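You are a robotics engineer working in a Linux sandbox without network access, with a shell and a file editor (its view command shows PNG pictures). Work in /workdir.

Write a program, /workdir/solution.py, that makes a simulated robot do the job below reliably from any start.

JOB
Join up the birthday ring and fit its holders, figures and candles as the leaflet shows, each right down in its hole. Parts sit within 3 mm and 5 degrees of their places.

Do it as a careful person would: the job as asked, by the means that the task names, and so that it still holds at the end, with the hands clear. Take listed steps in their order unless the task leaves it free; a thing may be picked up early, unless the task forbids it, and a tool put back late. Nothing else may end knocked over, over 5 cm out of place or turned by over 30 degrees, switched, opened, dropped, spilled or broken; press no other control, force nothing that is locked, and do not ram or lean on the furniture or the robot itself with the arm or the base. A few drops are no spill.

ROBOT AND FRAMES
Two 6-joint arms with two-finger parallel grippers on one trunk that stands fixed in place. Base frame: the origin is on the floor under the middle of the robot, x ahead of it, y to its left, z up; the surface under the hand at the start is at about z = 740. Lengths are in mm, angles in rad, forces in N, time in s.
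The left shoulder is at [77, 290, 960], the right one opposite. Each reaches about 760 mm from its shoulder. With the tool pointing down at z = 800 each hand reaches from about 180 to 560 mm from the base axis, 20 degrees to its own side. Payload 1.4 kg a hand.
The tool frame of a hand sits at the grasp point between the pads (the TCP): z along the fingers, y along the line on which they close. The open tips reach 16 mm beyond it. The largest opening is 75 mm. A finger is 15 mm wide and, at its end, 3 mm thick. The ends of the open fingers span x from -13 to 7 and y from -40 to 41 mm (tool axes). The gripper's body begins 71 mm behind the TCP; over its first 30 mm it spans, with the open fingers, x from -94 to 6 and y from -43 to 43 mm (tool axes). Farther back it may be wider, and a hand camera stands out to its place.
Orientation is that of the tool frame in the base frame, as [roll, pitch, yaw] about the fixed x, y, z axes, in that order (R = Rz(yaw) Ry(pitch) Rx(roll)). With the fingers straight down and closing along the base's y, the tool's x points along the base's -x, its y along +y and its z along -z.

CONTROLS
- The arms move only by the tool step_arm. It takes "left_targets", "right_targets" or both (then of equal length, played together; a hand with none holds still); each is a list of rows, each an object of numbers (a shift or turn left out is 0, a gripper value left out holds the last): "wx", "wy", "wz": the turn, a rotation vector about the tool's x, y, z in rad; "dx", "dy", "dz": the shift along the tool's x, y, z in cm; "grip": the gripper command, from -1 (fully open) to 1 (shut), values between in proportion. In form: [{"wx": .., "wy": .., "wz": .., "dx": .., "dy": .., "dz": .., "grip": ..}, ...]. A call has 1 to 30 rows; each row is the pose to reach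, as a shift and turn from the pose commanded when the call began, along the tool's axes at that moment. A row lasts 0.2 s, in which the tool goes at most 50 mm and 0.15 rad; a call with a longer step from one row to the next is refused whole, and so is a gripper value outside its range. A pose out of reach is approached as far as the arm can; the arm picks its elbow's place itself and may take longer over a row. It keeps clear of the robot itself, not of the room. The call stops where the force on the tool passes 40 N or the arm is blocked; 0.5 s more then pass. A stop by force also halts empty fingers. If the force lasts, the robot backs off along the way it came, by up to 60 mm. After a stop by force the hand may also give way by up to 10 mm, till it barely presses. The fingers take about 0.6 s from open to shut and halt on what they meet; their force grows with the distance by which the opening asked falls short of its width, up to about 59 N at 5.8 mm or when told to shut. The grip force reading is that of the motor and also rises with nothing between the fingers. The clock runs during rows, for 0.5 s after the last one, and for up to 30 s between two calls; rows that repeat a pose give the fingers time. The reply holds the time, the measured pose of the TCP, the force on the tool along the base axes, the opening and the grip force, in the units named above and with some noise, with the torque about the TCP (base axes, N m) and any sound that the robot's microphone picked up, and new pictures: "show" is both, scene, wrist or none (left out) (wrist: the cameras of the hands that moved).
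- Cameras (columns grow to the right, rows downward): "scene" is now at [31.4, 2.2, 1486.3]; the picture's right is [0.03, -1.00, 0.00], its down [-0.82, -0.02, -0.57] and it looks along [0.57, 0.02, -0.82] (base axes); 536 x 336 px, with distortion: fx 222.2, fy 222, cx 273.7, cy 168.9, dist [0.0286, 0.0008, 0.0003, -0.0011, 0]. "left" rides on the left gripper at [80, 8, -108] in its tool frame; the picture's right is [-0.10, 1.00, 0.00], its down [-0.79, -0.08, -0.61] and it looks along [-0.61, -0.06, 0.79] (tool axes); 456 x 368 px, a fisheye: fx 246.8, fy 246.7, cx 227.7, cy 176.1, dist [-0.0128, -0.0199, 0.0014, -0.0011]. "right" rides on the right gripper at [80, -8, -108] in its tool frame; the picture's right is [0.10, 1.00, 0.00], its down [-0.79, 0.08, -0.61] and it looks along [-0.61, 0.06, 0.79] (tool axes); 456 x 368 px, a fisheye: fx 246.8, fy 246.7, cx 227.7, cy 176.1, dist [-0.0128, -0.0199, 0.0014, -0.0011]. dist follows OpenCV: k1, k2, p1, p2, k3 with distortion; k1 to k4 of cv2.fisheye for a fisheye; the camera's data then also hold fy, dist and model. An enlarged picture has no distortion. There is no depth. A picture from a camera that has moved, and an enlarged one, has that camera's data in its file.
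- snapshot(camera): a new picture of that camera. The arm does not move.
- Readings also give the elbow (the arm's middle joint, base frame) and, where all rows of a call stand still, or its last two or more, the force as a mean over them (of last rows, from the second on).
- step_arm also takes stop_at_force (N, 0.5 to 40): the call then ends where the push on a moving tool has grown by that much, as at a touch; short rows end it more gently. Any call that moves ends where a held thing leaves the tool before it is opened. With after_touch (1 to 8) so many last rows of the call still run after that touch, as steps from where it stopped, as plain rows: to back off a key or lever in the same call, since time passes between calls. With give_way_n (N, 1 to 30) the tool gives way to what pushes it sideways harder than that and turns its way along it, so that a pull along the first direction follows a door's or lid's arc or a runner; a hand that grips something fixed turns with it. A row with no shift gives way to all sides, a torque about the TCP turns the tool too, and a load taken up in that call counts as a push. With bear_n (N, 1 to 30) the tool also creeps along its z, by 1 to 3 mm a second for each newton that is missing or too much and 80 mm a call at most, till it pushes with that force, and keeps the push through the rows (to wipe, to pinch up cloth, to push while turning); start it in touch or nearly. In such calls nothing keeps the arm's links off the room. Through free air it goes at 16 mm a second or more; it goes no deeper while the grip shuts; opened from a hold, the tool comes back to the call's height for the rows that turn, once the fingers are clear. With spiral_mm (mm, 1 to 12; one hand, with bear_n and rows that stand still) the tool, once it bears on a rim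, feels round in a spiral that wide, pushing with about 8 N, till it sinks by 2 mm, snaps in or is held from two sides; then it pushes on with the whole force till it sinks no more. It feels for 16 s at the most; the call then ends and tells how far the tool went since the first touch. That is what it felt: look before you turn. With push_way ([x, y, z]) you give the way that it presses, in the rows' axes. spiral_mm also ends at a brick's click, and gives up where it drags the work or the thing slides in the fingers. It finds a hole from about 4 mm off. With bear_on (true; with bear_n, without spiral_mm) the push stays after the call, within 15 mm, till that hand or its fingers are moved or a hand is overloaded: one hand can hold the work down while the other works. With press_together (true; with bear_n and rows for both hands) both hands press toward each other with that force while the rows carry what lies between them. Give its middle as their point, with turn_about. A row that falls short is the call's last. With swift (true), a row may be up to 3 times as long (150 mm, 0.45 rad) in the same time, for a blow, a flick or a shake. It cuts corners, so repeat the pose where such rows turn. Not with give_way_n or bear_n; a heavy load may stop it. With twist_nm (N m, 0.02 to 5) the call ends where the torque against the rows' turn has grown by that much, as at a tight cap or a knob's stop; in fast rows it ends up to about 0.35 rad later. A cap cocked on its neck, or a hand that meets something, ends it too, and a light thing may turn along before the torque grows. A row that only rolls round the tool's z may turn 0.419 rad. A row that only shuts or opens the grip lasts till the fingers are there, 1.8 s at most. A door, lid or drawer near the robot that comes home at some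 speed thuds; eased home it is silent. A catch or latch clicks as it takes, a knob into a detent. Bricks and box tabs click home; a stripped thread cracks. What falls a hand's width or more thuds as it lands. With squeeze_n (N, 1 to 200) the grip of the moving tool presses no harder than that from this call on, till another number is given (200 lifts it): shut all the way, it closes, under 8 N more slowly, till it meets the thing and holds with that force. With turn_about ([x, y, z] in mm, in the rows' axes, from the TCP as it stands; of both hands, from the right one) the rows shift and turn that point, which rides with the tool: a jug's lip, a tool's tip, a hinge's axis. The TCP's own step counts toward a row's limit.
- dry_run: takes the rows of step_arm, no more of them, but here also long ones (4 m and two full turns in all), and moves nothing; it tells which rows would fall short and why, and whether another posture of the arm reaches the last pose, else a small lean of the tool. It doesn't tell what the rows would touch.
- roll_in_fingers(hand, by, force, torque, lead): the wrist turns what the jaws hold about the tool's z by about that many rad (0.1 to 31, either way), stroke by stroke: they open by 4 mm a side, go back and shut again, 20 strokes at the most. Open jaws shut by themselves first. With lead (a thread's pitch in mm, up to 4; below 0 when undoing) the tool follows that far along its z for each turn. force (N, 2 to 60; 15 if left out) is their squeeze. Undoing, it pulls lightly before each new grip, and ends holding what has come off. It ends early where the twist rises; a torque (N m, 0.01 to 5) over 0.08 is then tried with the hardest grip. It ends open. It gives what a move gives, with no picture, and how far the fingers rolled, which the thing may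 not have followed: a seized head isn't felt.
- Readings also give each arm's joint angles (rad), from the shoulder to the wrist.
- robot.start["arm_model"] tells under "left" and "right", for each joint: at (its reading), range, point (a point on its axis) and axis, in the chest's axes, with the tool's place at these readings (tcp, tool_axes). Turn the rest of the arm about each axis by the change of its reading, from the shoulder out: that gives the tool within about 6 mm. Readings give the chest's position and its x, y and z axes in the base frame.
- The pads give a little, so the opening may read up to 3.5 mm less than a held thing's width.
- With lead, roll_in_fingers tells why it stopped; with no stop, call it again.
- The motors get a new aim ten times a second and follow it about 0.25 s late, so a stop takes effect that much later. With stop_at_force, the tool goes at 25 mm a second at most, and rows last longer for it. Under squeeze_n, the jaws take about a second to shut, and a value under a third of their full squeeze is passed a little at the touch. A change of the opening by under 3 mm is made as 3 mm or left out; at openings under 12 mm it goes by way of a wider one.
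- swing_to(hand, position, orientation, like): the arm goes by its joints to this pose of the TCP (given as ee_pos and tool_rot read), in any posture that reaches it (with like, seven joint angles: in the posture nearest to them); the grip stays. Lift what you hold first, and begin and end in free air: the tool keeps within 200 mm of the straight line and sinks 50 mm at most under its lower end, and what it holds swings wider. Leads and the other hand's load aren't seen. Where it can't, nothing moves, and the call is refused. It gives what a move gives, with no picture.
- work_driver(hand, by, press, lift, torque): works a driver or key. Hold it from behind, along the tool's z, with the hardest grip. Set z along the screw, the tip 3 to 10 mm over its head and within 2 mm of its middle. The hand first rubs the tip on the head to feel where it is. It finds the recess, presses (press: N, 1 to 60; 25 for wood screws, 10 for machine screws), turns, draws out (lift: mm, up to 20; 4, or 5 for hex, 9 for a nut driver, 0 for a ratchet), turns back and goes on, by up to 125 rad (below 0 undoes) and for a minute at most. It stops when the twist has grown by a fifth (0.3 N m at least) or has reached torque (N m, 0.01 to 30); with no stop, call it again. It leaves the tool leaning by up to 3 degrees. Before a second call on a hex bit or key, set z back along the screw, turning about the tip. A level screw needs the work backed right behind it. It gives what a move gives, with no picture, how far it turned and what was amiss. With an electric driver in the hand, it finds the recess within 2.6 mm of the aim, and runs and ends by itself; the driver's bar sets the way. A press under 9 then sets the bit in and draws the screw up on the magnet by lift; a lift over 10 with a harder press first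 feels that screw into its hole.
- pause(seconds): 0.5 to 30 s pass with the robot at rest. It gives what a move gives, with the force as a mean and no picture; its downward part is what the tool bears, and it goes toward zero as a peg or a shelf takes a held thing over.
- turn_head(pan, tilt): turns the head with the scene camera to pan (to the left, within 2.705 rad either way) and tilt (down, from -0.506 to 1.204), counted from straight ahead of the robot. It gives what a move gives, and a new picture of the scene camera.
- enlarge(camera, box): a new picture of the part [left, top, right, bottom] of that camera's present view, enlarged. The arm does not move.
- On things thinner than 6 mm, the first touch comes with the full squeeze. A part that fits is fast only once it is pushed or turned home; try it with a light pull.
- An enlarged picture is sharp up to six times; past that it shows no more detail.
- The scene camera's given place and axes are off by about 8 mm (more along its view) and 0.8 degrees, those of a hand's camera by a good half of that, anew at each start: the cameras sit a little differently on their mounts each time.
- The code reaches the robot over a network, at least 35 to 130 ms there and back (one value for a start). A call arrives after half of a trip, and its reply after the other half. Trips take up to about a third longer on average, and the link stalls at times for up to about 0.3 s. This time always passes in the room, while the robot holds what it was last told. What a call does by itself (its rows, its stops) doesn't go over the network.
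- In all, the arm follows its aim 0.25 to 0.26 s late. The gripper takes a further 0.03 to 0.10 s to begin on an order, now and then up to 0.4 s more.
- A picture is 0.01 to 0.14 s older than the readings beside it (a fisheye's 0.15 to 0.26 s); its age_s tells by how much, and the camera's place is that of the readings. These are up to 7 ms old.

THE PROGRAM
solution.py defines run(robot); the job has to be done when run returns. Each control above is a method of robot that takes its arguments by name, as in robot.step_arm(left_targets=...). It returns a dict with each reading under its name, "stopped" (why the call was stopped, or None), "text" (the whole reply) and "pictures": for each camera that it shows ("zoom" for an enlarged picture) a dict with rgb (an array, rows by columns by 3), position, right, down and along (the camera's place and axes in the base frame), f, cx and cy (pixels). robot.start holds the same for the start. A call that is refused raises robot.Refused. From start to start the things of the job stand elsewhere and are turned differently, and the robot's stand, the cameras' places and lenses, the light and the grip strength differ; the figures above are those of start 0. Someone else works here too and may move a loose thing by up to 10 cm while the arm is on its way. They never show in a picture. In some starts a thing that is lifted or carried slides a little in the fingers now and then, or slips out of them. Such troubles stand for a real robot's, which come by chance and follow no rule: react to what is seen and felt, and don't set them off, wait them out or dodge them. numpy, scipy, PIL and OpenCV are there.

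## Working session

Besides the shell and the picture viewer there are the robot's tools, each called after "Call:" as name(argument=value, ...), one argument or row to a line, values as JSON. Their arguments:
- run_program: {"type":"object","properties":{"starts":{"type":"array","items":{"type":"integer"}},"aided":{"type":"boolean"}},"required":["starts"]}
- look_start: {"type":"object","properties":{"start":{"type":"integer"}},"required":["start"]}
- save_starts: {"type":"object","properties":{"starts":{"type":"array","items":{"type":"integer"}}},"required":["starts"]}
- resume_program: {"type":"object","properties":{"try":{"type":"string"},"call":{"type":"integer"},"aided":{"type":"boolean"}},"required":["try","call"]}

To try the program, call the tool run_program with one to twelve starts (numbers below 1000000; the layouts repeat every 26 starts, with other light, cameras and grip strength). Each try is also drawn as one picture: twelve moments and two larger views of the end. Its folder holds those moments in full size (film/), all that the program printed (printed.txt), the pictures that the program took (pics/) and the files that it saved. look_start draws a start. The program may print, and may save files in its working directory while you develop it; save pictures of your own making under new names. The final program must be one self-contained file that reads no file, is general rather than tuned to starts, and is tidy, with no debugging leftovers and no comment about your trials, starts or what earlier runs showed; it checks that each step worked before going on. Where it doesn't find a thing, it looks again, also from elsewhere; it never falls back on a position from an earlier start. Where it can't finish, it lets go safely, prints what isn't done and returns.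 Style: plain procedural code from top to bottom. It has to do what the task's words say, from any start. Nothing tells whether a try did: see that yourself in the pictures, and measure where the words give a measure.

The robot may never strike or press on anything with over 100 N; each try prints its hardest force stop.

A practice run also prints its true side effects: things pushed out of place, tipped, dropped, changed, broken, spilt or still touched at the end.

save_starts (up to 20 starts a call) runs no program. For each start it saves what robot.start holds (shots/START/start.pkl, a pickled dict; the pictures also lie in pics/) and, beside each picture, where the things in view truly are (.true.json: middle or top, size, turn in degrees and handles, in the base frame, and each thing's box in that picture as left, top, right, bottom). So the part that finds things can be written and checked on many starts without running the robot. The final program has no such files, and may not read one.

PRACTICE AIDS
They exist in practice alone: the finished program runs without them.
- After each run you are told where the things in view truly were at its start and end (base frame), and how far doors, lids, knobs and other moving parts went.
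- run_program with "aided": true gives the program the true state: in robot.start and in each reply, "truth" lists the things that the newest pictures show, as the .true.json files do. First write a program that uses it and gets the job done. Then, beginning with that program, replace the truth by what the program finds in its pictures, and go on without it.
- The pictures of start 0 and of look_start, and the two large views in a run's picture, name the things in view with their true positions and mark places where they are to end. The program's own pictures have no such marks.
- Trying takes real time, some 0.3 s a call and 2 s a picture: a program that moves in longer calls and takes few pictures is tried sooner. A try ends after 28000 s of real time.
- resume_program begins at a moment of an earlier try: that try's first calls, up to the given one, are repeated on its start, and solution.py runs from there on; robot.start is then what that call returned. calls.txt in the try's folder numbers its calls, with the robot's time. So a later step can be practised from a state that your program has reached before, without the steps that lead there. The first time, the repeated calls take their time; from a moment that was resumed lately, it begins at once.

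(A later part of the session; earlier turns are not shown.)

Call:
run_program(
  starts=[26,27,28,29,30,32,33,34,37,40,41,42],
)

```text
start 26: the program ran to its end; ended at 1146 s after 656 calls; force stops 0; side effects: none; picture: runs/020_start26/film.png
truly, at the start (base frame, mm): blue ring piece middle [480.0, 205.0, 758.0], turned -90.0 degrees; orange ring piece middle [549.0, 550.0, 758.0], turned 67.0 degrees; pink ring piece middle [374.0, 562.0, 758.0], turned 106.0 degrees; candle holder middle [370.0, -2.0, 760.0], turned 1.0 degrees; birthday candle middle [535.0, 40.0, 792.0], turned -90.0 degrees; candle holder middle [398.0, -73.0, 760.0], turned 5.0 degrees; birthday candle middle [535.0, 0.0, 792.0], turned -90.0 degrees; candle holder middle [423.0, -199.0, 752.0], turned 15.0 degrees; birthday candle middle [535.0, -40.0, 792.0], turned -90.0 degrees; candle holder middle [317.0, 15.0, 760.0], turned -90.0 degrees; birthday candle middle [535.0, -80.0, 792.0], turned -90.0 degrees; candle holder middle [337.0, -86.0, 760.0], turned 38.0 degrees; birthday candle middle [535.0, -120.0, 792.0], turned -90.0 degrees; candle holder middle [319.0, -171.0, 760.0], turned 145.0 degrees; birthday candle middle [535.0, -160.0, 792.0], turned -90.0 degrees; toadstool figure middle [488.0, -63.0, 777.0], turned 0.0 degrees
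truly, at the end (base frame, mm): blue ring piece middle [483.0, 204.0, 758.0], turned -92.0 degrees; orange ring piece middle [379.0, 268.0, 758.0], turned 28.0 degrees; pink ring piece middle [376.0, 147.0, 758.0], turned 148.0 degrees; candle holder middle [431.0, 295.0, 768.0], turned 48.0 degrees; birthday candle middle [484.0, 262.0, 810.0], turned -79.0 degrees; candle holder middle [330.0, 240.0, 768.0], turned 37.0 degrees; birthday candle middle [432.0, 295.0, 810.0], turned -31.0 degrees; candle holder middle [327.0, 178.0, 768.0], turned 61.0 degrees; birthday candle middle [481.0, 146.0, 810.0], turned -63.0 degrees; candle holder middle [484.0, 262.0, 768.0], turned -42.0 degrees; birthday candle middle [426.0, 118.0, 810.0], turned -41.0 degrees; candle holder middle [480.0, 146.0, 768.0], turned 78.0 degrees; birthday candle middle [327.0, 178.0, 810.0], turned -41.0 degrees; candle holder middle [426.0, 118.0, 768.0], turned 177.0 degrees; birthday candle middle [330.0, 240.0, 810.0], turned -42.0 degrees; toadstool figure middle [502.0, 203.0, 785.0], turned 12.0 degrees
The ring is complete.
t 1145.8 calls 656

start 27: the program ran to its end; ended at 1244 s after 722 calls; force stops 0; side effects: none; picture: runs/020_start27/film.png
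truly, at the start (base frame, mm): blue ring piece middle [427.0, 141.0, 758.0], turned -90.0 degrees; orange ring piece middle [523.0, 467.0, 758.0], turned -24.0 degrees; pink ring piece middle [307.0, 489.0, 758.0], turned -51.0 degrees; candle holder middle [347.0, -68.0, 760.0], turned 65.0 degrees; birthday candle middle [483.0, -24.0, 792.0], turned -90.0 degrees; candle holder middle [320.0, -119.0, 760.0], turned -16.0 degrees; birthday candle middle [483.0, -64.0, 792.0], turned -90.0 degrees; candle holder middle [324.0, -240.0, 760.0], turned 167.0 degrees; birthday candle middle [483.0, -104.0, 792.0], turned -90.0 degrees; candle holder middle [265.0, -50.0, 760.0], turned -90.0 degrees; birthday candle middle [484.0, -144.0, 792.0], turned -90.0 degrees; candle holder middle [265.0, -125.0, 760.0], turned -90.0 degrees; birthday candle middle [484.0, -184.0, 792.0], turned -90.0 degrees; candle holder middle [264.0, -180.0, 760.0], turned 67.0 degrees; birthday candle middle [484.0, -224.0, 792.0], turned -90.0 degrees; toadstool figure middle [440.0, -134.0, 777.0], turned -17.0 degrees
truly, at the end (base frame, mm): blue ring piece middle [430.0, 139.0, 758.0], turned -90.0 degrees; orange ring piece middle [325.0, 201.0, 758.0], turned 30.0 degrees; pink ring piece middle [325.0, 79.0, 758.0], turned 150.0 degrees; candle holder middle [376.0, 229.0, 768.0], turned 104.0 degrees; birthday candle middle [430.0, 197.0, 810.0], turned -78.0 degrees; candle holder middle [276.0, 172.0, 768.0], turned -16.0 degrees; birthday candle middle [377.0, 229.0, 810.0], turned -42.0 degrees; candle holder middle [429.0, 81.0, 768.0], turned -176.0 degrees; birthday candle middle [276.0, 110.0, 810.0], turned -54.0 degrees; candle holder middle [430.0, 197.0,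 768.0], turned -35.0 degrees; birthday candle middle [429.0, 81.0, 810.0], turned -30.0 degrees; candle holder middle [276.0, 110.0, 768.0], turned -65.0 degrees; birthday candle middle [276.0, 172.0, 810.0], turned -30.0 degrees; candle holder middle [376.0, 51.0, 768.0], turned 98.0 degrees; birthday candle middle [376.0, 51.0, 810.0], turned -53.0 degrees; toadstool figure middle [450.0, 140.0, 785.0], turned 6.0 degrees
Trying again: the orange piece is not where it was
Trying again: the holder is not where it was
Trying again: the holder is not where it was
The ring is complete.
t 1242.8 calls 722

start 28: the program did not end by itself; ended at 12 s after 18 calls; force stops 0; side effects: none; picture: runs/020_start28/film.png
truly, at the start (base frame, mm): blue ring piece middle [480.0, 255.0, 758.0], turned -90.0 degrees; orange ring piece middle [563.0, 593.0, 758.0], turned -104.0 degrees; pink ring piece middle [318.0, 555.0, 758.0], turned -88.0 degrees; candle holder middle [385.0, 65.0, 760.0], turned -90.0 degrees; birthday candle middle [535.0, 90.0, 792.0], turned -90.0 degrees; candle holder middle [407.0, -8.0, 760.0], turned -3.0 degrees; birthday candle middle [535.0, 50.0, 792.0], turned -90.0 degrees; candle holder middle [412.0, -62.0, 760.0], turned 99.0 degrees; birthday candle middle [535.0, 10.0, 792.0], turned -90.0 degrees; candle holder middle [317.0, 65.0, 760.0], turned -90.0 degrees; birthday candle middle [535.0, -30.0, 792.0], turned -90.0 degrees; candle holder middle [348.0, 2.0, 760.0], turned -156.0 degrees; birthday candle middle [535.0, -70.0, 792.0], turned -90.0 degrees; candle holder middle [334.0, -80.0, 760.0], turned 24.0 degrees; birthday candle middle [535.0, -110.0, 792.0], turned -90.0 degrees; toadstool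 figure middle [460.0, -10.0, 777.0], turned -90.0 degrees
truly, at the end (base frame, mm): blue ring piece middle [480.0, 255.0, 758.0], turned -90.0 degrees; orange ring piece middle [563.0, 593.0, 758.0], turned -104.0 degrees; pink ring piece middle [318.0, 555.0, 758.0], turned -88.0 degrees; candle holder middle [385.0, 65.0, 760.0], turned -90.0 degrees; birthday candle middle [535.0, 90.0, 792.0], turned -90.0 degrees; candle holder middle [407.0, -8.0, 760.0], turned -3.0 degrees; birthday candle middle [535.0, 50.0, 792.0], turned -90.0 degrees; candle holder middle [412.0, -62.0, 760.0], turned 99.0 degrees; birthday candle middle [535.0, 10.0, 792.0], turned -90.0 degrees; candle holder middle [317.0, 65.0, 760.0], turned -90.0 degrees; birthday candle middle [535.0, -30.0, 792.0], turned -90.0 degrees; candle holder middle [348.0, 2.0, 760.0], turned -156.0 degrees; birthday candle middle [535.0, -70.0, 792.0], turned -90.0 degrees; candle holder middle [334.0, -80.0, 760.0], turned 24.0 degrees; birthday candle middle [535.0, -110.0, 792.0], turned -90.0 degrees; toadstool figure middle [460.0, -10.0, 777.0], turned -90.0 degrees

start 29: the program ran to its end; ended at 1067 s after 553 calls; force stops 0; side effects: none; picture: runs/020_start29/film.png
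truly, at the start (base frame, mm): blue ring piece middle [480.0, 205.0, 758.0], turned -90.0 degrees; orange ring piece middle [520.0, 470.0, 758.0], turned -90.0 degrees; pink ring piece middle [353.0, 563.0, 758.0], turned 119.0 degrees; candle holder middle [411.0, -4.0, 760.0], turned -10.0 degrees; birthday candle middle [535.0, 40.0, 792.0], turned -90.0 degrees; candle holder middle [385.0, -60.0, 760.0], turned -90.0 degrees; birthday candle middle [535.0, 0.0, 792.0], turned -90.0 degrees; candle holder middle [371.0, -129.0, 760.0], turned 56.0 degrees; birthday candle middle [535.0, -40.0, 792.0], turned -90.0 degrees; candle holder middle [317.0, 15.0, 760.0], turned -90.0 degrees; birthday candle middle [535.0, -80.0, 792.0], turned -90.0 degrees; candle holder middle [327.0, -52.0, 760.0], turned 1.0 degrees; birthday candle middle [535.0, -120.0, 792.0], turned -90.0 degrees; candle holder middle [338.0, -205.0, 752.0], turned 49.0 degrees; birthday candle middle [535.0, -160.0, 792.0], turned -90.0 degrees; toadstool figure middle [460.0, -60.0, 777.0], turned -90.0 degrees
truly, at the end (base frame, mm): blue ring piece middle [482.0, 204.0, 758.0], turned -91.0 degrees; orange ring piece middle [378.0, 267.0, 758.0], turned 29.0 degrees; pink ring piece middle [375.0, 145.0, 758.0], turned 149.0 degrees; candle holder middle [480.0, 146.0, 768.0], turned 11.0 degrees; birthday candle middle [482.0, 262.0, 810.0], turned -77.0 degrees; candle holder middle [328.0, 238.0, 768.0], turned -53.0 degrees; birthday candle middle [430.0, 295.0, 810.0], turned -77.0 degrees; candle holder middle [426.0, 117.0, 768.0], turned 72.0 degrees; birthday candle middle [481.0, 146.0, 810.0], turned -90.0 degrees; candle holder middle [482.0, 262.0, 768.0], turned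 -56.0 degrees; birthday candle middle [329.0, 238.0, 810.0], turned -77.0 degrees; candle holder middle [430.0, 294.0, 768.0], turned 70.0 degrees; birthday candle middle [327.0, 176.0, 810.0], turned -54.0 degrees; candle holder middle [327.0, 176.0, 768.0], turned -65.0 degrees; birthday candle middle [426.0, 117.0, 810.0], turned -54.0 degrees; toadstool figure middle [502.0, 204.0, 785.0], turned -54.0 degrees
The ring is complete.
t 1063.5 calls 553

start 30: the program ran to its end; ended at 1081 s after 596 calls; force stops 0; side effects: none; picture: runs/020_start30/film.png
truly, at the start (base frame, mm): blue ring piece middle [480.0, 155.0, 758.0], turned -90.0 degrees; orange ring piece middle [520.0, 420.0, 758.0], turned -90.0 degrees; pink ring piece middle [345.0, 504.0, 758.0], turned 159.0 degrees; candle holder middle [385.0, -35.0, 760.0], turned -90.0 degrees; birthday candle middle [535.0, -10.0, 792.0], turned -90.0 degrees; candle holder middle [377.0, -86.0, 760.0], turned -38.0 degrees; birthday candle middle [535.0, -50.0, 792.0], turned -90.0 degrees; candle holder middle [403.0, -162.0, 760.0], turned 31.0 degrees; birthday candle middle [535.0, -90.0, 792.0], turned -90.0 degrees; candle holder middle [317.0, -35.0, 760.0], turned -90.0 degrees; birthday candle middle [535.0, -130.0, 792.0], turned -90.0 degrees; candle holder middle [317.0, -110.0, 760.0], turned -90.0 degrees; birthday candle middle [535.0, -170.0, 792.0], turned -90.0 degrees; candle holder middle [346.0, -250.0, 752.0], turned 61.0 degrees; birthday candle middle [535.0, -210.0, 792.0], turned -90.0 degrees; toadstool figure middle [460.0, -110.0, 777.0], turned -90.0 degrees
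truly, at the end (base frame, mm): blue ring piece middle [483.0, 155.0, 758.0], turned -90.0 degrees; orange ring piece middle [377.0, 216.0, 758.0], turned 30.0 degrees; pink ring piece middle [377.0, 94.0, 758.0], turned 150.0 degrees; candle holder middle [428.0, 244.0, 768.0], turned -50.0 degrees; birthday candle middle [482.0, 212.0, 810.0], turned -43.0 degrees; candle holder middle [328.0, 186.0, 768.0], turned -18.0 degrees; birthday candle middle [429.0, 244.0, 810.0], turned -54.0 degrees; candle holder middle [428.0, 66.0, 768.0], turned 51.0 degrees; birthday candle middle [482.0, 97.0, 810.0], turned -90.0 degrees; candle holder middle [482.0, 212.0, 768.0], turned -34.0 degrees; birthday candle middle [328.0, 186.0, 810.0], turned -29.0 degrees; candle holder middle [482.0, 97.0, 768.0], turned -48.0 degrees; birthday candle middle [328.0, 124.0, 810.0], turned -54.0 degrees; candle holder middle [328.0, 124.0, 768.0], turned 115.0 degrees; birthday candle middle [429.0, 66.0, 810.0], turned -53.0 degrees; toadstool figure middle [503.0, 155.0, 785.0], turned -67.0 degrees
The ring is complete.
t 1079.4 calls 596

start 32: the program ran to its end; ended at 499 s after 331 calls; force stops 0; side effects: none; picture: runs/020_start32/film.png
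truly, at the start (base frame, mm): blue ring piece middle [430.0, 255.0, 758.0], turned -90.0 degrees; orange ring piece middle [496.0, 592.0, 758.0], turned -25.0 degrees; pink ring piece middle [264.0, 593.0, 758.0], turned -112.0 degrees; candle holder middle [335.0, 65.0, 760.0], turned -90.0 degrees; birthday candle middle [485.0, 90.0, 792.0], turned -90.0 degrees; candle holder middle [355.0, 12.0, 760.0], turned 131.0 degrees; birthday candle middle [485.0, 50.0, 792.0], turned -90.0 degrees; candle holder middle [378.0, -149.0, 752.0], turned -177.0 degrees; birthday candle middle [485.0, 10.0, 792.0], turned -90.0 degrees; candle holder middle [267.0, 35.0, 760.0], turned 138.0 degrees; birthday candle middle [485.0, -30.0, 792.0], turned -90.0 degrees; candle holder middle [285.0, -28.0, 760.0], turned 175.0 degrees; birthday candle middle [485.0, -70.0, 792.0], turned -90.0 degrees; candle holder middle [281.0, -156.0, 752.0], turned 10.0 degrees; birthday candle middle [485.0, -110.0, 792.0], turned -90.0 degrees; toadstool figure middle [410.0, -10.0, 777.0], turned -90.0 degrees
truly, at the end (base frame, mm): blue ring piece middle [433.0, 254.0, 758.0], turned -91.0 degrees; orange ring piece middle [328.0, 317.0, 758.0], turned 29.0 degrees; pink ring piece middle [326.0, 195.0, 758.0], turned 149.0 degrees; candle holder middle [380.0, 344.0, 768.0], turned -42.0 degrees; birthday candle middle [485.0, 90.0, 792.0], turned -90.0 degrees; candle holder middle [278.0, 288.0, 768.0], turned 167.0 degrees; birthday candle middle [485.0, 50.0, 792.0], turned -90.0 degrees; candle holder middle [378.0, -149.0, 752.0], turned -177.0 degrees; birthday candle middle [485.0, 10.0, 792.0], turned -90.0 degrees; candle holder middle [431.0, 196.0, 768.0], turned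 178.0 degrees; birthday candle middle [485.0, -30.0, 792.0], turned -90.0 degrees; candle holder middle [432.0, 312.0, 768.0], turned -123.0 degrees; birthday candle middle [485.0, -70.0, 792.0], turned -90.0 degrees; candle holder middle [281.0, -156.0, 752.0], turned 10.0 degrees; birthday candle middle [485.0, -110.0, 792.0], turned -90.0 degrees; toadstool figure middle [410.0, -10.0, 777.0], turned -90.0 degrees
Trying again: there is no way to move the holder
Trying again: there is no way to move the holder
Trying again: there is no way to move the holder
Trying again: there is no way to move the holder
Trying again: there is no way to move the holder
Trying again: there is no way to move the holder
Trying again: there is no way to move the holder
Trying again: there is no way to move the holder
Trying again: there is no way to move the holder
Trying again: there is no way to move the holder
Trying again: there is no way to move the holder
Trying again: there is no way to move the holder
Trying again: there is no way to move the holder
Trying again: there is no way to move the holder
Trying again: there is no way to move the holder
Not done: holder, toadstool, fir, pear, candle
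t 498.0 calls 331

start 33: the program ran to its end; ended at 1001 s after 580 calls; force stops 0; side effects: none; picture: runs/020_start33/film.png
truly, at the start (base frame, mm): blue ring piece middle [480.0, 205.0, 758.0], turned -90.0 degrees; orange ring piece middle [520.0, 470.0, 758.0], turned -90.0 degrees; pink ring piece middle [401.0, 535.0, 758.0], turned -88.0 degrees; candle holder middle [382.0, -6.0, 760.0], turned -178.0 degrees; birthday candle middle [535.0, 40.0, 792.0], turned -90.0 degrees; candle holder middle [380.0, -81.0, 760.0], turned -173.0 degrees; birthday candle middle [535.0, 0.0, 792.0], turned -90.0 degrees; candle holder middle [385.0, -135.0, 760.0], turned -90.0 degrees; birthday candle middle [535.0, -40.0, 792.0], turned -90.0 degrees; candle holder middle [306.0, -11.0, 760.0], turned -45.0 degrees; birthday candle middle [535.0, -80.0, 792.0], turned -90.0 degrees; candle holder middle [317.0, -60.0, 760.0], turned -90.0 degrees; birthday candle middle [535.0, -120.0, 792.0], turned -90.0 degrees; candle holder middle [317.0, -135.0, 760.0], turned -90.0 degrees; birthday candle middle [535.0, -160.0, 792.0], turned -90.0 degrees; toadstool figure middle [488.0, -64.0, 777.0], turned 141.0 degrees
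truly, at the end (base frame, mm): blue ring piece middle [482.0, 205.0, 758.0], turned -90.0 degrees; orange ring piece middle [377.0, 267.0, 758.0], turned 30.0 degrees; pink ring piece middle [376.0, 145.0, 758.0], turned 149.0 degrees; candle holder middle [428.0, 295.0, 768.0], turned -130.0 degrees; birthday candle middle [481.0, 263.0, 810.0], turned -78.0 degrees; candle holder middle [327.0, 237.0, 768.0], turned -122.0 degrees; birthday candle middle [428.0, 295.0, 810.0], turned -66.0 degrees; candle holder middle [327.0, 175.0, 768.0], turned -66.0 degrees; birthday candle middle [480.0, 147.0, 810.0], turned -90.0 degrees; candle holder middle [481.0, 263.0, 768.0], turned 2.0 degrees; birthday candle middle [427.0, 117.0, 810.0], turned -91.0 degrees; candle holder middle [480.0, 147.0, 768.0], turned -66.0 degrees; birthday candle middle [327.0, 175.0, 810.0], turned -54.0 degrees; candle holder middle [427.0, 117.0, 768.0], turned -50.0 degrees; birthday candle middle [327.0, 237.0, 810.0], turned -42.0 degrees; toadstool figure middle [502.0, 205.0, 785.0], turned 153.0 degrees
The ring is complete.
t 1000.0 calls 580

start 34: the program ran to its end; ended at 1014 s after 599 calls; force stops 0; side effects: none; picture: runs/020_start34/film.png
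truly, at the start (base frame, mm): blue ring piece middle [480.0, 255.0, 758.0], turned -90.0 degrees; orange ring piece middle [535.0, 560.0, 758.0], turned 80.0 degrees; pink ring piece middle [307.0, 575.0, 758.0], turned -126.0 degrees; candle holder middle [385.0, 65.0, 760.0], turned -90.0 degrees; birthday candle middle [535.0, 90.0, 792.0], turned -90.0 degrees; candle holder middle [404.0, 14.0, 760.0], turned -36.0 degrees; birthday candle middle [535.0, 50.0, 792.0], turned -90.0 degrees; candle holder middle [373.0, -61.0, 760.0], turned 33.0 degrees; birthday candle middle [535.0, 10.0, 792.0], turned -90.0 degrees; candle holder middle [317.0, 65.0, 760.0], turned -90.0 degrees; birthday candle middle [535.0, -30.0, 792.0], turned -90.0 degrees; candle holder middle [317.0, -10.0, 760.0], turned -90.0 degrees; birthday candle middle [535.0, -70.0, 792.0], turned -90.0 degrees; candle holder middle [319.0, -101.0, 760.0], turned 58.0 degrees; birthday candle middle [535.0, -110.0, 792.0], turned -90.0 degrees; toadstool figure middle [460.0, -10.0, 777.0], turned -90.0 degrees
truly, at the end (base frame, mm): blue ring piece middle [485.0, 254.0, 758.0], turned -91.0 degrees; orange ring piece middle [381.0, 317.0, 758.0], turned 29.0 degrees; pink ring piece middle [379.0, 195.0, 758.0], turned 149.0 degrees; candle holder middle [486.0, 311.0, 768.0], turned -56.0 degrees; birthday candle middle [486.0, 311.0, 810.0], turned -78.0 degrees; candle holder middle [331.0, 288.0, 768.0], turned -3.0 degrees; birthday candle middle [433.0, 344.0, 810.0], turned -78.0 degrees; candle holder middle [429.0, 166.0, 768.0], turned 55.0 degrees; birthday candle middle [484.0, 195.0, 810.0], turned -90.0 degrees; candle holder middle [432.0, 344.0, 768.0], turned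 -42.0 degrees; birthday candle middle [332.0, 288.0, 810.0], turned -65.0 degrees; candle holder middle [483.0, 195.0, 768.0], turned -57.0 degrees; birthday candle middle [430.0, 166.0, 810.0], turned -66.0 degrees; candle holder middle [330.0, 226.0, 768.0], turned 67.0 degrees; birthday candle middle [331.0, 226.0, 810.0], turned -54.0 degrees; toadstool figure middle [505.0, 253.0, 785.0], turned -66.0 degrees
The ring is complete.
t 1012.5 calls 599

start 37: the program ran to its end; ended at 1550 s after 888 calls; force stops 0; side effects: birthday candle6 is still touched; picture: runs/020_start37/film.png
truly, at the start (base frame, mm): blue ring piece middle [355.0, 110.0, 758.0], turned -170.0 degrees; orange ring piece middle [563.0, 548.0, 758.0], turned -133.0 degrees; pink ring piece middle [315.0, 551.0, 758.0], turned 137.0 degrees; candle holder middle [400.0, -14.0, 760.0], turned -15.0 degrees; birthday candle middle [535.0, 40.0, 792.0], turned -90.0 degrees; candle holder middle [385.0, -60.0, 760.0], turned -90.0 degrees; birthday candle middle [535.0, 0.0, 792.0], turned -90.0 degrees; candle holder middle [404.0, -133.0, 760.0], turned 175.0 degrees; birthday candle middle [535.0, -40.0, 792.0], turned -90.0 degrees; candle holder middle [345.0, 7.0, 760.0], turned -26.0 degrees; birthday candle middle [535.0, -80.0, 792.0], turned -90.0 degrees; candle holder middle [317.0, -60.0, 760.0], turned -90.0 degrees; birthday candle middle [535.0, -120.0, 792.0], turned -90.0 degrees; candle holder middle [332.0, -166.0, 760.0], turned 161.0 degrees; birthday candle middle [535.0, -160.0, 792.0], turned -90.0 degrees; toadstool figure middle [460.0, -60.0, 777.0], turned -90.0 degrees
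truly, at the end (base frame, mm): blue ring piece middle [493.0, 170.0, 758.0], turned -127.0 degrees; orange ring piece middle [445.0, 282.0, 758.0], turned -7.0 degrees; pink ring piece middle [372.0, 185.0, 758.0], turned 113.0 degrees; candle holder middle [526.0, 218.0, 768.0], turned 9.0 degrees; birthday candle middle [394.0, 87.0, 754.0], turned 41.0 degrees; candle holder middle [457.0, 125.0, 768.0], turned -72.0 degrees; birthday candle middle [526.0, 218.0, 810.0], turned -49.0 degrees; candle holder middle [396.0, 132.0, 768.0], turned -169.0 degrees; birthday candle middle [286.0, 35.0, 754.0], turned -141.0 degrees; candle holder middle [503.0, 274.0, 768.0], turned 27.0 degrees; birthday candle middle [457.0, 126.0, 810.0], turned -72.0 degrees; candle holder middle [388.0, 288.0, 768.0], turned -47.0 degrees; birthday candle middle [396.0, 132.0, 810.0], turned -49.0 degrees; candle holder middle [350.0, 238.0, 768.0], turned -168.0 degrees; birthday candle middle [499.0, 271.0, 848.0], turned 17.0 degrees; toadstool figure middle [508.0, 159.0, 785.0], turned -73.0 degrees
Trying again: the candle did not go into its place
Trying again: the candle did not go into its place
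Trying again: the candle did not go into its place
Trying again: the candle did not go into its place
Trying again: the candle did not stay where it was put
CAP ['candle']
t 1550.3 calls 888

start 40: the program ran to its end; ended at 1126 s after 628 calls; force stops 0; side effects: none; picture: runs/020_start40/film.png
truly, at the start (base frame, mm): blue ring piece middle [480.0, 205.0, 758.0], turned -90.0 degrees; orange ring piece middle [541.0, 559.0, 758.0], turned 53.0 degrees; pink ring piece middle [343.0, 507.0, 758.0], turned -60.0 degrees; candle holder middle [385.0, 15.0, 760.0], turned -90.0 degrees; birthday candle middle [535.0, 40.0, 792.0], turned -90.0 degrees; candle holder middle [427.0, -50.0, 760.0], turned -86.0 degrees; birthday candle middle [535.0, 0.0, 792.0], turned -90.0 degrees; candle holder middle [340.0, -204.0, 752.0], turned 2.0 degrees; birthday candle middle [535.0, -40.0, 792.0], turned -90.0 degrees; candle holder middle [317.0, 15.0, 760.0], turned -90.0 degrees; birthday candle middle [535.0, -80.0, 792.0], turned -90.0 degrees; candle holder middle [317.0, -60.0, 760.0], turned -90.0 degrees; birthday candle middle [535.0, -120.0, 792.0], turned -90.0 degrees; candle holder middle [317.0, -135.0, 760.0], turned -90.0 degrees; birthday candle middle [535.0, -160.0, 792.0], turned -90.0 degrees; toadstool figure middle [491.0, -104.0, 777.0], turned 78.0 degrees
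truly, at the end (base frame, mm): blue ring piece middle [485.0, 203.0, 758.0], turned -91.0 degrees; orange ring piece middle [379.0, 265.0, 758.0], turned 29.0 degrees; pink ring piece middle [378.0, 144.0, 758.0], turned 149.0 degrees; candle holder middle [483.0, 145.0, 768.0], turned -64.0 degrees; birthday candle middle [485.0, 261.0, 810.0], turned -90.0 degrees; candle holder middle [429.0, 115.0, 768.0], turned -60.0 degrees; birthday candle middle [431.0, 293.0, 810.0], turned -66.0 degrees; candle holder middle [329.0, 174.0, 768.0], turned -120.0 degrees; birthday candle middle [483.0, 145.0, 810.0], turned -66.0 degrees; candle holder middle [484.0, 261.0, 768.0], turned -41.0 degrees; birthday candle middle [429.0, 115.0, 810.0], turned -67.0 degrees; candle holder middle [431.0, 293.0, 768.0], turned -19.0 degrees; birthday candle middle [330.0, 236.0, 810.0], turned -30.0 degrees; candle holder middle [330.0, 236.0, 768.0], turned -36.0 degrees; birthday candle middle [329.0, 174.0, 810.0], turned -42.0 degrees; toadstool figure middle [505.0, 203.0, 785.0], turned 90.0 degrees
The ring is complete.
t 1125.8 calls 628

start 41: the program ran to its end; ended at 1222 s after 616 calls; force stops 0; side effects: none; picture: runs/020_start41/film.png
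truly, at the start (base frame, mm): blue ring piece middle [480.0, 205.0, 758.0], turned -90.0 degrees; orange ring piece middle [583.0, 526.0, 758.0], turned -176.0 degrees; pink ring piece middle [338.0, 502.0, 758.0], turned 136.0 degrees; candle holder middle [400.0, -14.0, 760.0], turned 70.0 degrees; birthday candle middle [535.0, 40.0, 792.0], turned -90.0 degrees; candle holder middle [385.0, -60.0, 760.0], turned -90.0 degrees; birthday candle middle [535.0, 0.0, 792.0], turned -90.0 degrees; candle holder middle [369.0, -175.0, 760.0], turned -106.0 degrees; birthday candle middle [535.0, -40.0, 792.0], turned -90.0 degrees; candle holder middle [317.0, 15.0, 760.0], turned -90.0 degrees; birthday candle middle [535.0, -80.0, 792.0], turned -90.0 degrees; candle holder middle [338.0, -48.0, 760.0], turned -179.0 degrees; birthday candle middle [535.0, -120.0, 792.0], turned -90.0 degrees; candle holder middle [328.0, -115.0, 760.0], turned -69.0 degrees; birthday candle middle [535.0, -160.0, 792.0], turned -90.0 degrees; toadstool figure middle [493.0, -45.0, 777.0], turned 96.0 degrees
truly, at the end (base frame, mm): blue ring piece middle [481.0, 205.0, 758.0], turned -90.0 degrees; orange ring piece middle [376.0, 267.0, 758.0], turned 30.0 degrees; pink ring piece middle [376.0, 145.0, 758.0], turned 150.0 degrees; candle holder middle [480.0, 147.0, 768.0], turned 86.0 degrees; birthday candle middle [481.0, 263.0, 810.0], turned -78.0 degrees; candle holder middle [327.0, 238.0, 768.0], turned -53.0 degrees; birthday candle middle [428.0, 295.0, 810.0], turned -66.0 degrees; candle holder middle [327.0, 176.0, 768.0], turned -65.0 degrees; birthday candle middle [480.0, 147.0, 810.0], turned -90.0 degrees; candle holder middle [481.0, 263.0, 768.0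], turned -54.0 degrees; birthday candle middle [327.0, 176.0, 810.0], turned -54.0 degrees; candle holder middle [428.0, 295.0, 768.0], turned -122.0 degrees; birthday candle middle [427.0, 117.0, 810.0], turned -65.0 degrees; candle holder middle [427.0, 117.0, 768.0], turned -35.0 degrees; birthday candle middle [327.0, 238.0, 810.0], turned -42.0 degrees; toadstool figure middle [502.0, 205.0, 785.0], turned 108.0 degrees
Trying again: the right arm was stopped: stopped in row 5 (right hand): the held thing left the tool; the commanded pose is now the measured one
Trying again: the fir slipped out of the fingers
The ring is complete.
t 1219.1 calls 616

start 42: the program ran to its end; ended at 1136 s after 570 calls; force stops 0; side effects: none; picture: runs/020_start42/film.png
truly, at the start (base frame, mm): blue ring piece middle [451.0, 203.0, 758.0], turned 1.0 degrees; orange ring piece middle [516.0, 658.0, 758.0], turned -60.0 degrees; pink ring piece middle [356.0, 644.0, 758.0], turned -89.0 degrees; candle holder middle [335.0, 115.0, 760.0], turned -90.0 degrees; birthday candle middle [485.0, 140.0, 792.0], turned -90.0 degrees; candle holder middle [350.0, 47.0, 760.0], turned -37.0 degrees; birthday candle middle [485.0, 100.0, 792.0], turned -90.0 degrees; candle holder middle [304.0, -101.0, 752.0], turned -1.0 degrees; birthday candle middle [485.0, 60.0, 792.0], turned -90.0 degrees; candle holder middle [285.0, 101.0, 760.0], turned -139.0 degrees; birthday candle middle [485.0, 20.0, 792.0], turned -90.0 degrees; candle holder middle [267.0, 40.0, 760.0], turned -90.0 degrees; birthday candle middle [485.0, -20.0, 792.0], turned -90.0 degrees; candle holder middle [267.0, -35.0, 760.0], turned -90.0 degrees; birthday candle middle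 [485.0, -60.0, 792.0], turned -90.0 degrees; toadstool figure middle [410.0, 40.0, 777.0], turned -90.0 degrees
truly, at the end (base frame, mm): blue ring piece middle [433.0, 334.0, 758.0], turned -60.0 degrees; orange ring piece middle [311.0, 335.0, 758.0], turned 60.0 degrees; pink ring piece middle [371.0, 229.0, 758.0], turned 179.0 degrees; candle holder middle [341.0, 385.0, 768.0], turned -43.0 degrees; birthday candle middle [341.0, 385.0, 810.0], turned -54.0 degrees; candle holder middle [313.0, 231.0, 768.0], turned 11.0 degrees; birthday candle middle [403.0, 384.0, 810.0], turned -5.0 degrees; candle holder middle [283.0, 285.0, 768.0], turned 58.0 degrees; birthday candle middle [461.0, 283.0, 810.0], turned -18.0 degrees; candle holder middle [461.0, 283.0, 768.0], turned -94.0 degrees; birthday candle middle [429.0, 230.0, 810.0], turned -90.0 degrees; candle holder middle [429.0, 230.0, 768.0], turned -54.0 degrees; birthday candle middle [284.0, 285.0, 810.0], turned -66.0 degrees; candle holder middle [403.0, 384.0, 768.0], turned -8.0 degrees; birthday candle middle [314.0, 231.0, 810.0], turned -91.0 degrees; toadstool figure middle [450.0, 344.0, 785.0], turned -54.0 degrees
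The ring is complete.
t 1130.6 calls 570
```

```bash
cd /workdir; wc -l src/*.py; ls runs | tail -15; cat tmp/mock1.txt | tail -60
```

```text
  269 src/p0_shapes.py
  255 src/p1_vision.py
  314 src/p2_survey.py
   99 src/p3_arms.py
  293 src/p4_plan.py
  312 src/p5_robot.py
  377 src/p6_job.py
 1919 total
019_start14
019_start5
019_start9
020_start26
020_start27
020_start28
020_start29
020_start30
020_start32
020_start33
020_start34
020_start37
020_start40
020_start41
020_start42
27 OK 12s | the orange did not go into its place / the right arm was stopped: the thing left the tool / the fir slipped out of the fingers / The ring is complete. / t 985.8000000000711 calls 611 | {'slide holder': 1, 'slide toadstool': 1, 'slip fir': 1}
26 OK 16s | the left arm was stopped: the thing left the tool / the candle slipped out of the fingers / The ring is complete. / t 1054.6000000000827 calls 601 | {'slide toadstool': 1, 'slide fir': 1, 'slip candle': 1, 'moved candle': 1, 'slide candle': 2}
29 OK 13s | the left arm was stopped: the thing left the tool / the orange slipped out of the fingers / the left arm was stopped: the thing left the tool / the toadstool slipped out of the fingers / the left arm was stopped: the thing left the tool / the candle slipped out of the fingers / The ring is complete. / t 1038.4000000000783 calls 623 | {'slip orange': 1, 'slide orange': 1, 'slide holder': 1, 'moved candle': 1, 'slip toadstool': 1, 'slide fir': 1, 'slide candle': 4, 'slip candle': 1}
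28 OK 21s | the left arm was stopped: the thing left the tool / the holder slipped out of the fingers / the left arm was stopped: the thing left the tool / the fir slipped out of the fingers / the left arm was stopped: the thing left the tool / the candle slipped out of the fingers / The ring is complete. / t 1210.400000000104 calls 697 | {'moved holder': 1, 'slide orange': 1, 'slide pink': 1, 'slip holder': 1, 'moved candle': 1, 'slide holder': 1, 'slip fir': 1, 'moved pear': 1, 'slide candle': 1, 'slip candle': 1}
30 OK 14s | The ring is complete. / t 911.600000000058 calls 551 | {'moved candle': 1, 'HIT held': 1, 'slide fir': 1, 'HIT gripper': 7, 'slide candle': 1}
32 FAIL 8 19s | a holder can't be found / a holder can't be found / a holder can't be found / a holder can't be found / a holder can't be found / a holder can't be found / a holder can't be found / a holder can't be found / a holder can't be found / a holder can't be found / a holder can't be found / a holder can't be found / a holder can't be found / a holder can't be found / a holder can't be found / Not done: holder, toadstool, fir, pear, candle / t 1942.6000000002123 calls 1028 | {'moved holder': 1, 'slide holder': 3, 'moved fir': 1, 'moved candle': 7}
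33 OK 14s | the right arm was stopped: the thing left the tool / the candle slipped out of the fingers / the right arm was stopped: the thing left the tool / the candle slipped out of the fingers / The ring is complete. / t 930.4000000000613 calls 553 | {'slip candle': 2}
31 FAIL 8 46s | the left arm was stopped: the thing left the tool / the holder slipped out of the fingers / the left arm was stopped: the thing left the tool / the holder slipped out of the fingers / the left arm was stopped: the thing left the tool / the holder slipped out of the fingers / there is no way to move the holder / there is no way to move the holder / there is no way to move the holder / there is no way to move the holder / there is no way to move the holder / there is no way to move the holder / there is no way to move the holder / there is no way to move the holder / there is no way to move the holder / there is no way to move the holder / there is no way to move the holder / t
35 OK 14s | the left arm was stopped: the thing left the tool / the candle slipped out of the fingers / The ring is complete. / t 1046.4000000000804 calls 640 | {'HIT gripper': 2, 'slide orange': 1, 'slide holder': 1, 'moved fir': 1, 'slip candle': 1}
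34 OK 18s | the orange did not go into its place / the left arm was stopped: the thing left the tool / the holder slipped out of the fingers / the left arm was stopped: the thing left the tool / the holder slipped out of the fingers / the left arm was stopped: the thing left the tool / the holder slipped out of the fingers / the left arm was stopped: the thing left the tool / the candle slipped out of the fingers / The ring is complete. / t 1203.6000000001052 calls 704 | {'slip holder': 3, 'slide candle': 3, 'slip candle': 1}
37 OK 24s | The ring is complete. / t 983.8000000000703 calls 587 | {'slide holder': 1, 'moved candle': 2}
36 OK 58s | the left arm was stopped: the thing left the tool / the toadstool slipped out of the fingers / the left arm was stopped: the thing left the tool / the toadstool slipped out of the fingers / the left arm was stopped: the thing left the tool / the pear slipped out of the fingers / the left arm was stopped: the thing left the tool / the candle slipped out of the fingers / the left arm was stopped: the thing left the tool / the candle slipped out of the fingers / the left arm was stopped: the thing left the tool / the candle slipped out of the fingers / The ring is complete. / t 1106.0000000000864 calls 642 | {'moved candle': 1, 'slide orange': 1, 'slide holder': 2, 'slip toadstool':
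38 OK 218s | the left arm was stopped: the thing left the tool / the holder slipped out of the fingers / The ring is complete. / t 1003.6000000000755 calls 609 | {'slip holder': 1, 'slide candle': 1}
39 OK 222s | The ring is complete. / t 873.6000000000515 calls 538 | {'moved holder': 1, 'slide fir': 1, 'slide candle': 1}
40 OK 53s | the right arm was stopped: the thing left the tool / the holder slipped out of the fingers / The ring is complete. / t 1079.0000000000857 calls 620 | {'slip holder': 1, 'moved fir': 1, 'slide candle': 2}
41 OK 19s | the right arm was stopped: the thing left the tool / the fir slipped out of the fingers / The ring is complete. / t 1008.6000000000755 calls 597 | {'slip fir': 1, 'slide candle': 1}
42 OK 20s | the left arm was stopped: the thing left the tool / the candle slipped out of the fingers / the left arm was stopped: the thing left the tool / the candle slipped out of the fingers / The ring is complete. / t 1028.4000000000767 calls 606 | {'moved candle': 2, 'slide pink': 1, 'slip candle': 2}
43 OK 22s | the left arm was stopped: the thing left the tool / the holder slipped out of the fingers / the right arm was stopped: the thing left the tool / the holder slipped out of the fingers / the left arm was stopped: the thing left the tool / the holder slipped out of the fingers / the right arm was stopped: the thing left the tool / the candle slipped out of the fingers / The ring is complete. / t 1102.6000000000886 calls 658 | {'slip holder': 3, 'moved holder': 1, 'slide fir': 1, 'slip candle': 1}
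44 OK 15s | the left arm was stopped: the thing left the tool / the toadstool slipped out of the fingers / The ring is complete. / t 917.0000000000593 calls 547 | {'moved candle': 1, 'slide holder': 2, 'slip toadstool': 1, 'slide candle': 1}
45 OK 16s | the left arm was stopped: the thing left the tool / the holder slipped out of the fingers / the right arm was stopped: the thing left the tool / the candle slipped out of the fingers / The ring is complete. / t 1007.8000000000749 calls 604 | {'moved pear': 1, 'moved candle': 2, 'slip holder': 1, 'moved toadstool': 1, 'slip candle': 1}
46 OK 18s | the left arm was stopped: the thing left the tool / the candle slipped out of the fingers / The ring is complete. / t 928.8000000000604 calls 553 | {'slide orange': 1, 'moved candle': 2, 'slide holder': 1, 'slip candle': 1, 'slide candle': 1}
47 OK 17s | the right arm was stopped: the thing left the tool / the holder slipped out of the fingers / The ring is complete. / t 1053.2000000000826 calls 622 | {'slide pink': 1, 'slip holder': 1, 'slide candle': 1}
48 OK 27s | the left arm was stopped: the thing left the tool / the orange slipped out of the fingers / the left arm was stopped: the thing left the tool / the pink slipped out of the fingers / the left arm was stopped: the thing left the tool / the candle slipped out of the fingers / the left arm was stopped: the thing left the tool / the candle slipped out of the fingers / the holder is not where it was / The ring is complete. / t 1109.0000000000896 calls 646 | {'slip orange': 1, 'slip pink': 1, 'moved holder': 1, 'slide pink': 1, 'moved candle': 1, 'slip candle': 2}
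50 OK 14s | the orange did not go into its place / The ring is complete. / t 944.8000000000645 calls 595 | {'slide pink': 1, 'slide pear': 1}
51 OK 17s | the left arm was stopped: the thing left the tool / the orange slipped out of the fingers / the left arm was stopped: the thing left the tool / the holder slipped out of the fingers / the right arm was stopped: the thing left the tool / the candle slipped out of the fingers / The ring is complete. / t 1001.8000000000732 calls 604 | {'slip orange': 1, 'slip holder': 1, 'slip candle': 1}
49 FAIL 8 62s | the left arm was stopped: the thing left the tool / the holder slipped out of the fingers / the right arm was stopped: the thing left the tool / the holder slipped out of the fingers / there is no way to move the holder / there is no way to move the holder / there is no way to move the holder / there is no way to move the holder / there is no way to move the holder / there is no way to move the holder / there is no way to move the holder / there is no way to move the holder / there is no way to move the holder / there is no way to move the holder / there is no way to move the holder / there is no way to move the holder / there is no way to move the holder / there is no way to
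```

```bash
cd /workdir; ls runs/020_start28; cat runs/020_start28/printed.txt | tail -30; cat runs/020_start28/calls.txt | tail -30; cat runs/020_start28/trace.txt | tail
```

```text
calls.txt
film
film.png
pics
printed.txt
solution.py
trace.txt
1 0.1 s snapshot
2 0.2 s snapshot
3 4.6 s step_arm
4 5.4 s swing_to
5 8.7 s step_arm
6 9.5 s swing_to
7 10.7 s turn_head
8 10.8 s enlarge
9 10.9 s enlarge
10 11.1 s enlarge
11 11.2 s enlarge
12 11.3 s enlarge
13 11.4 s enlarge
14 11.5 s enlarge
15 11.6 s enlarge
16 11.7 s enlarge
17 11.8 s enlarge
18 11.9 s enlarge
```

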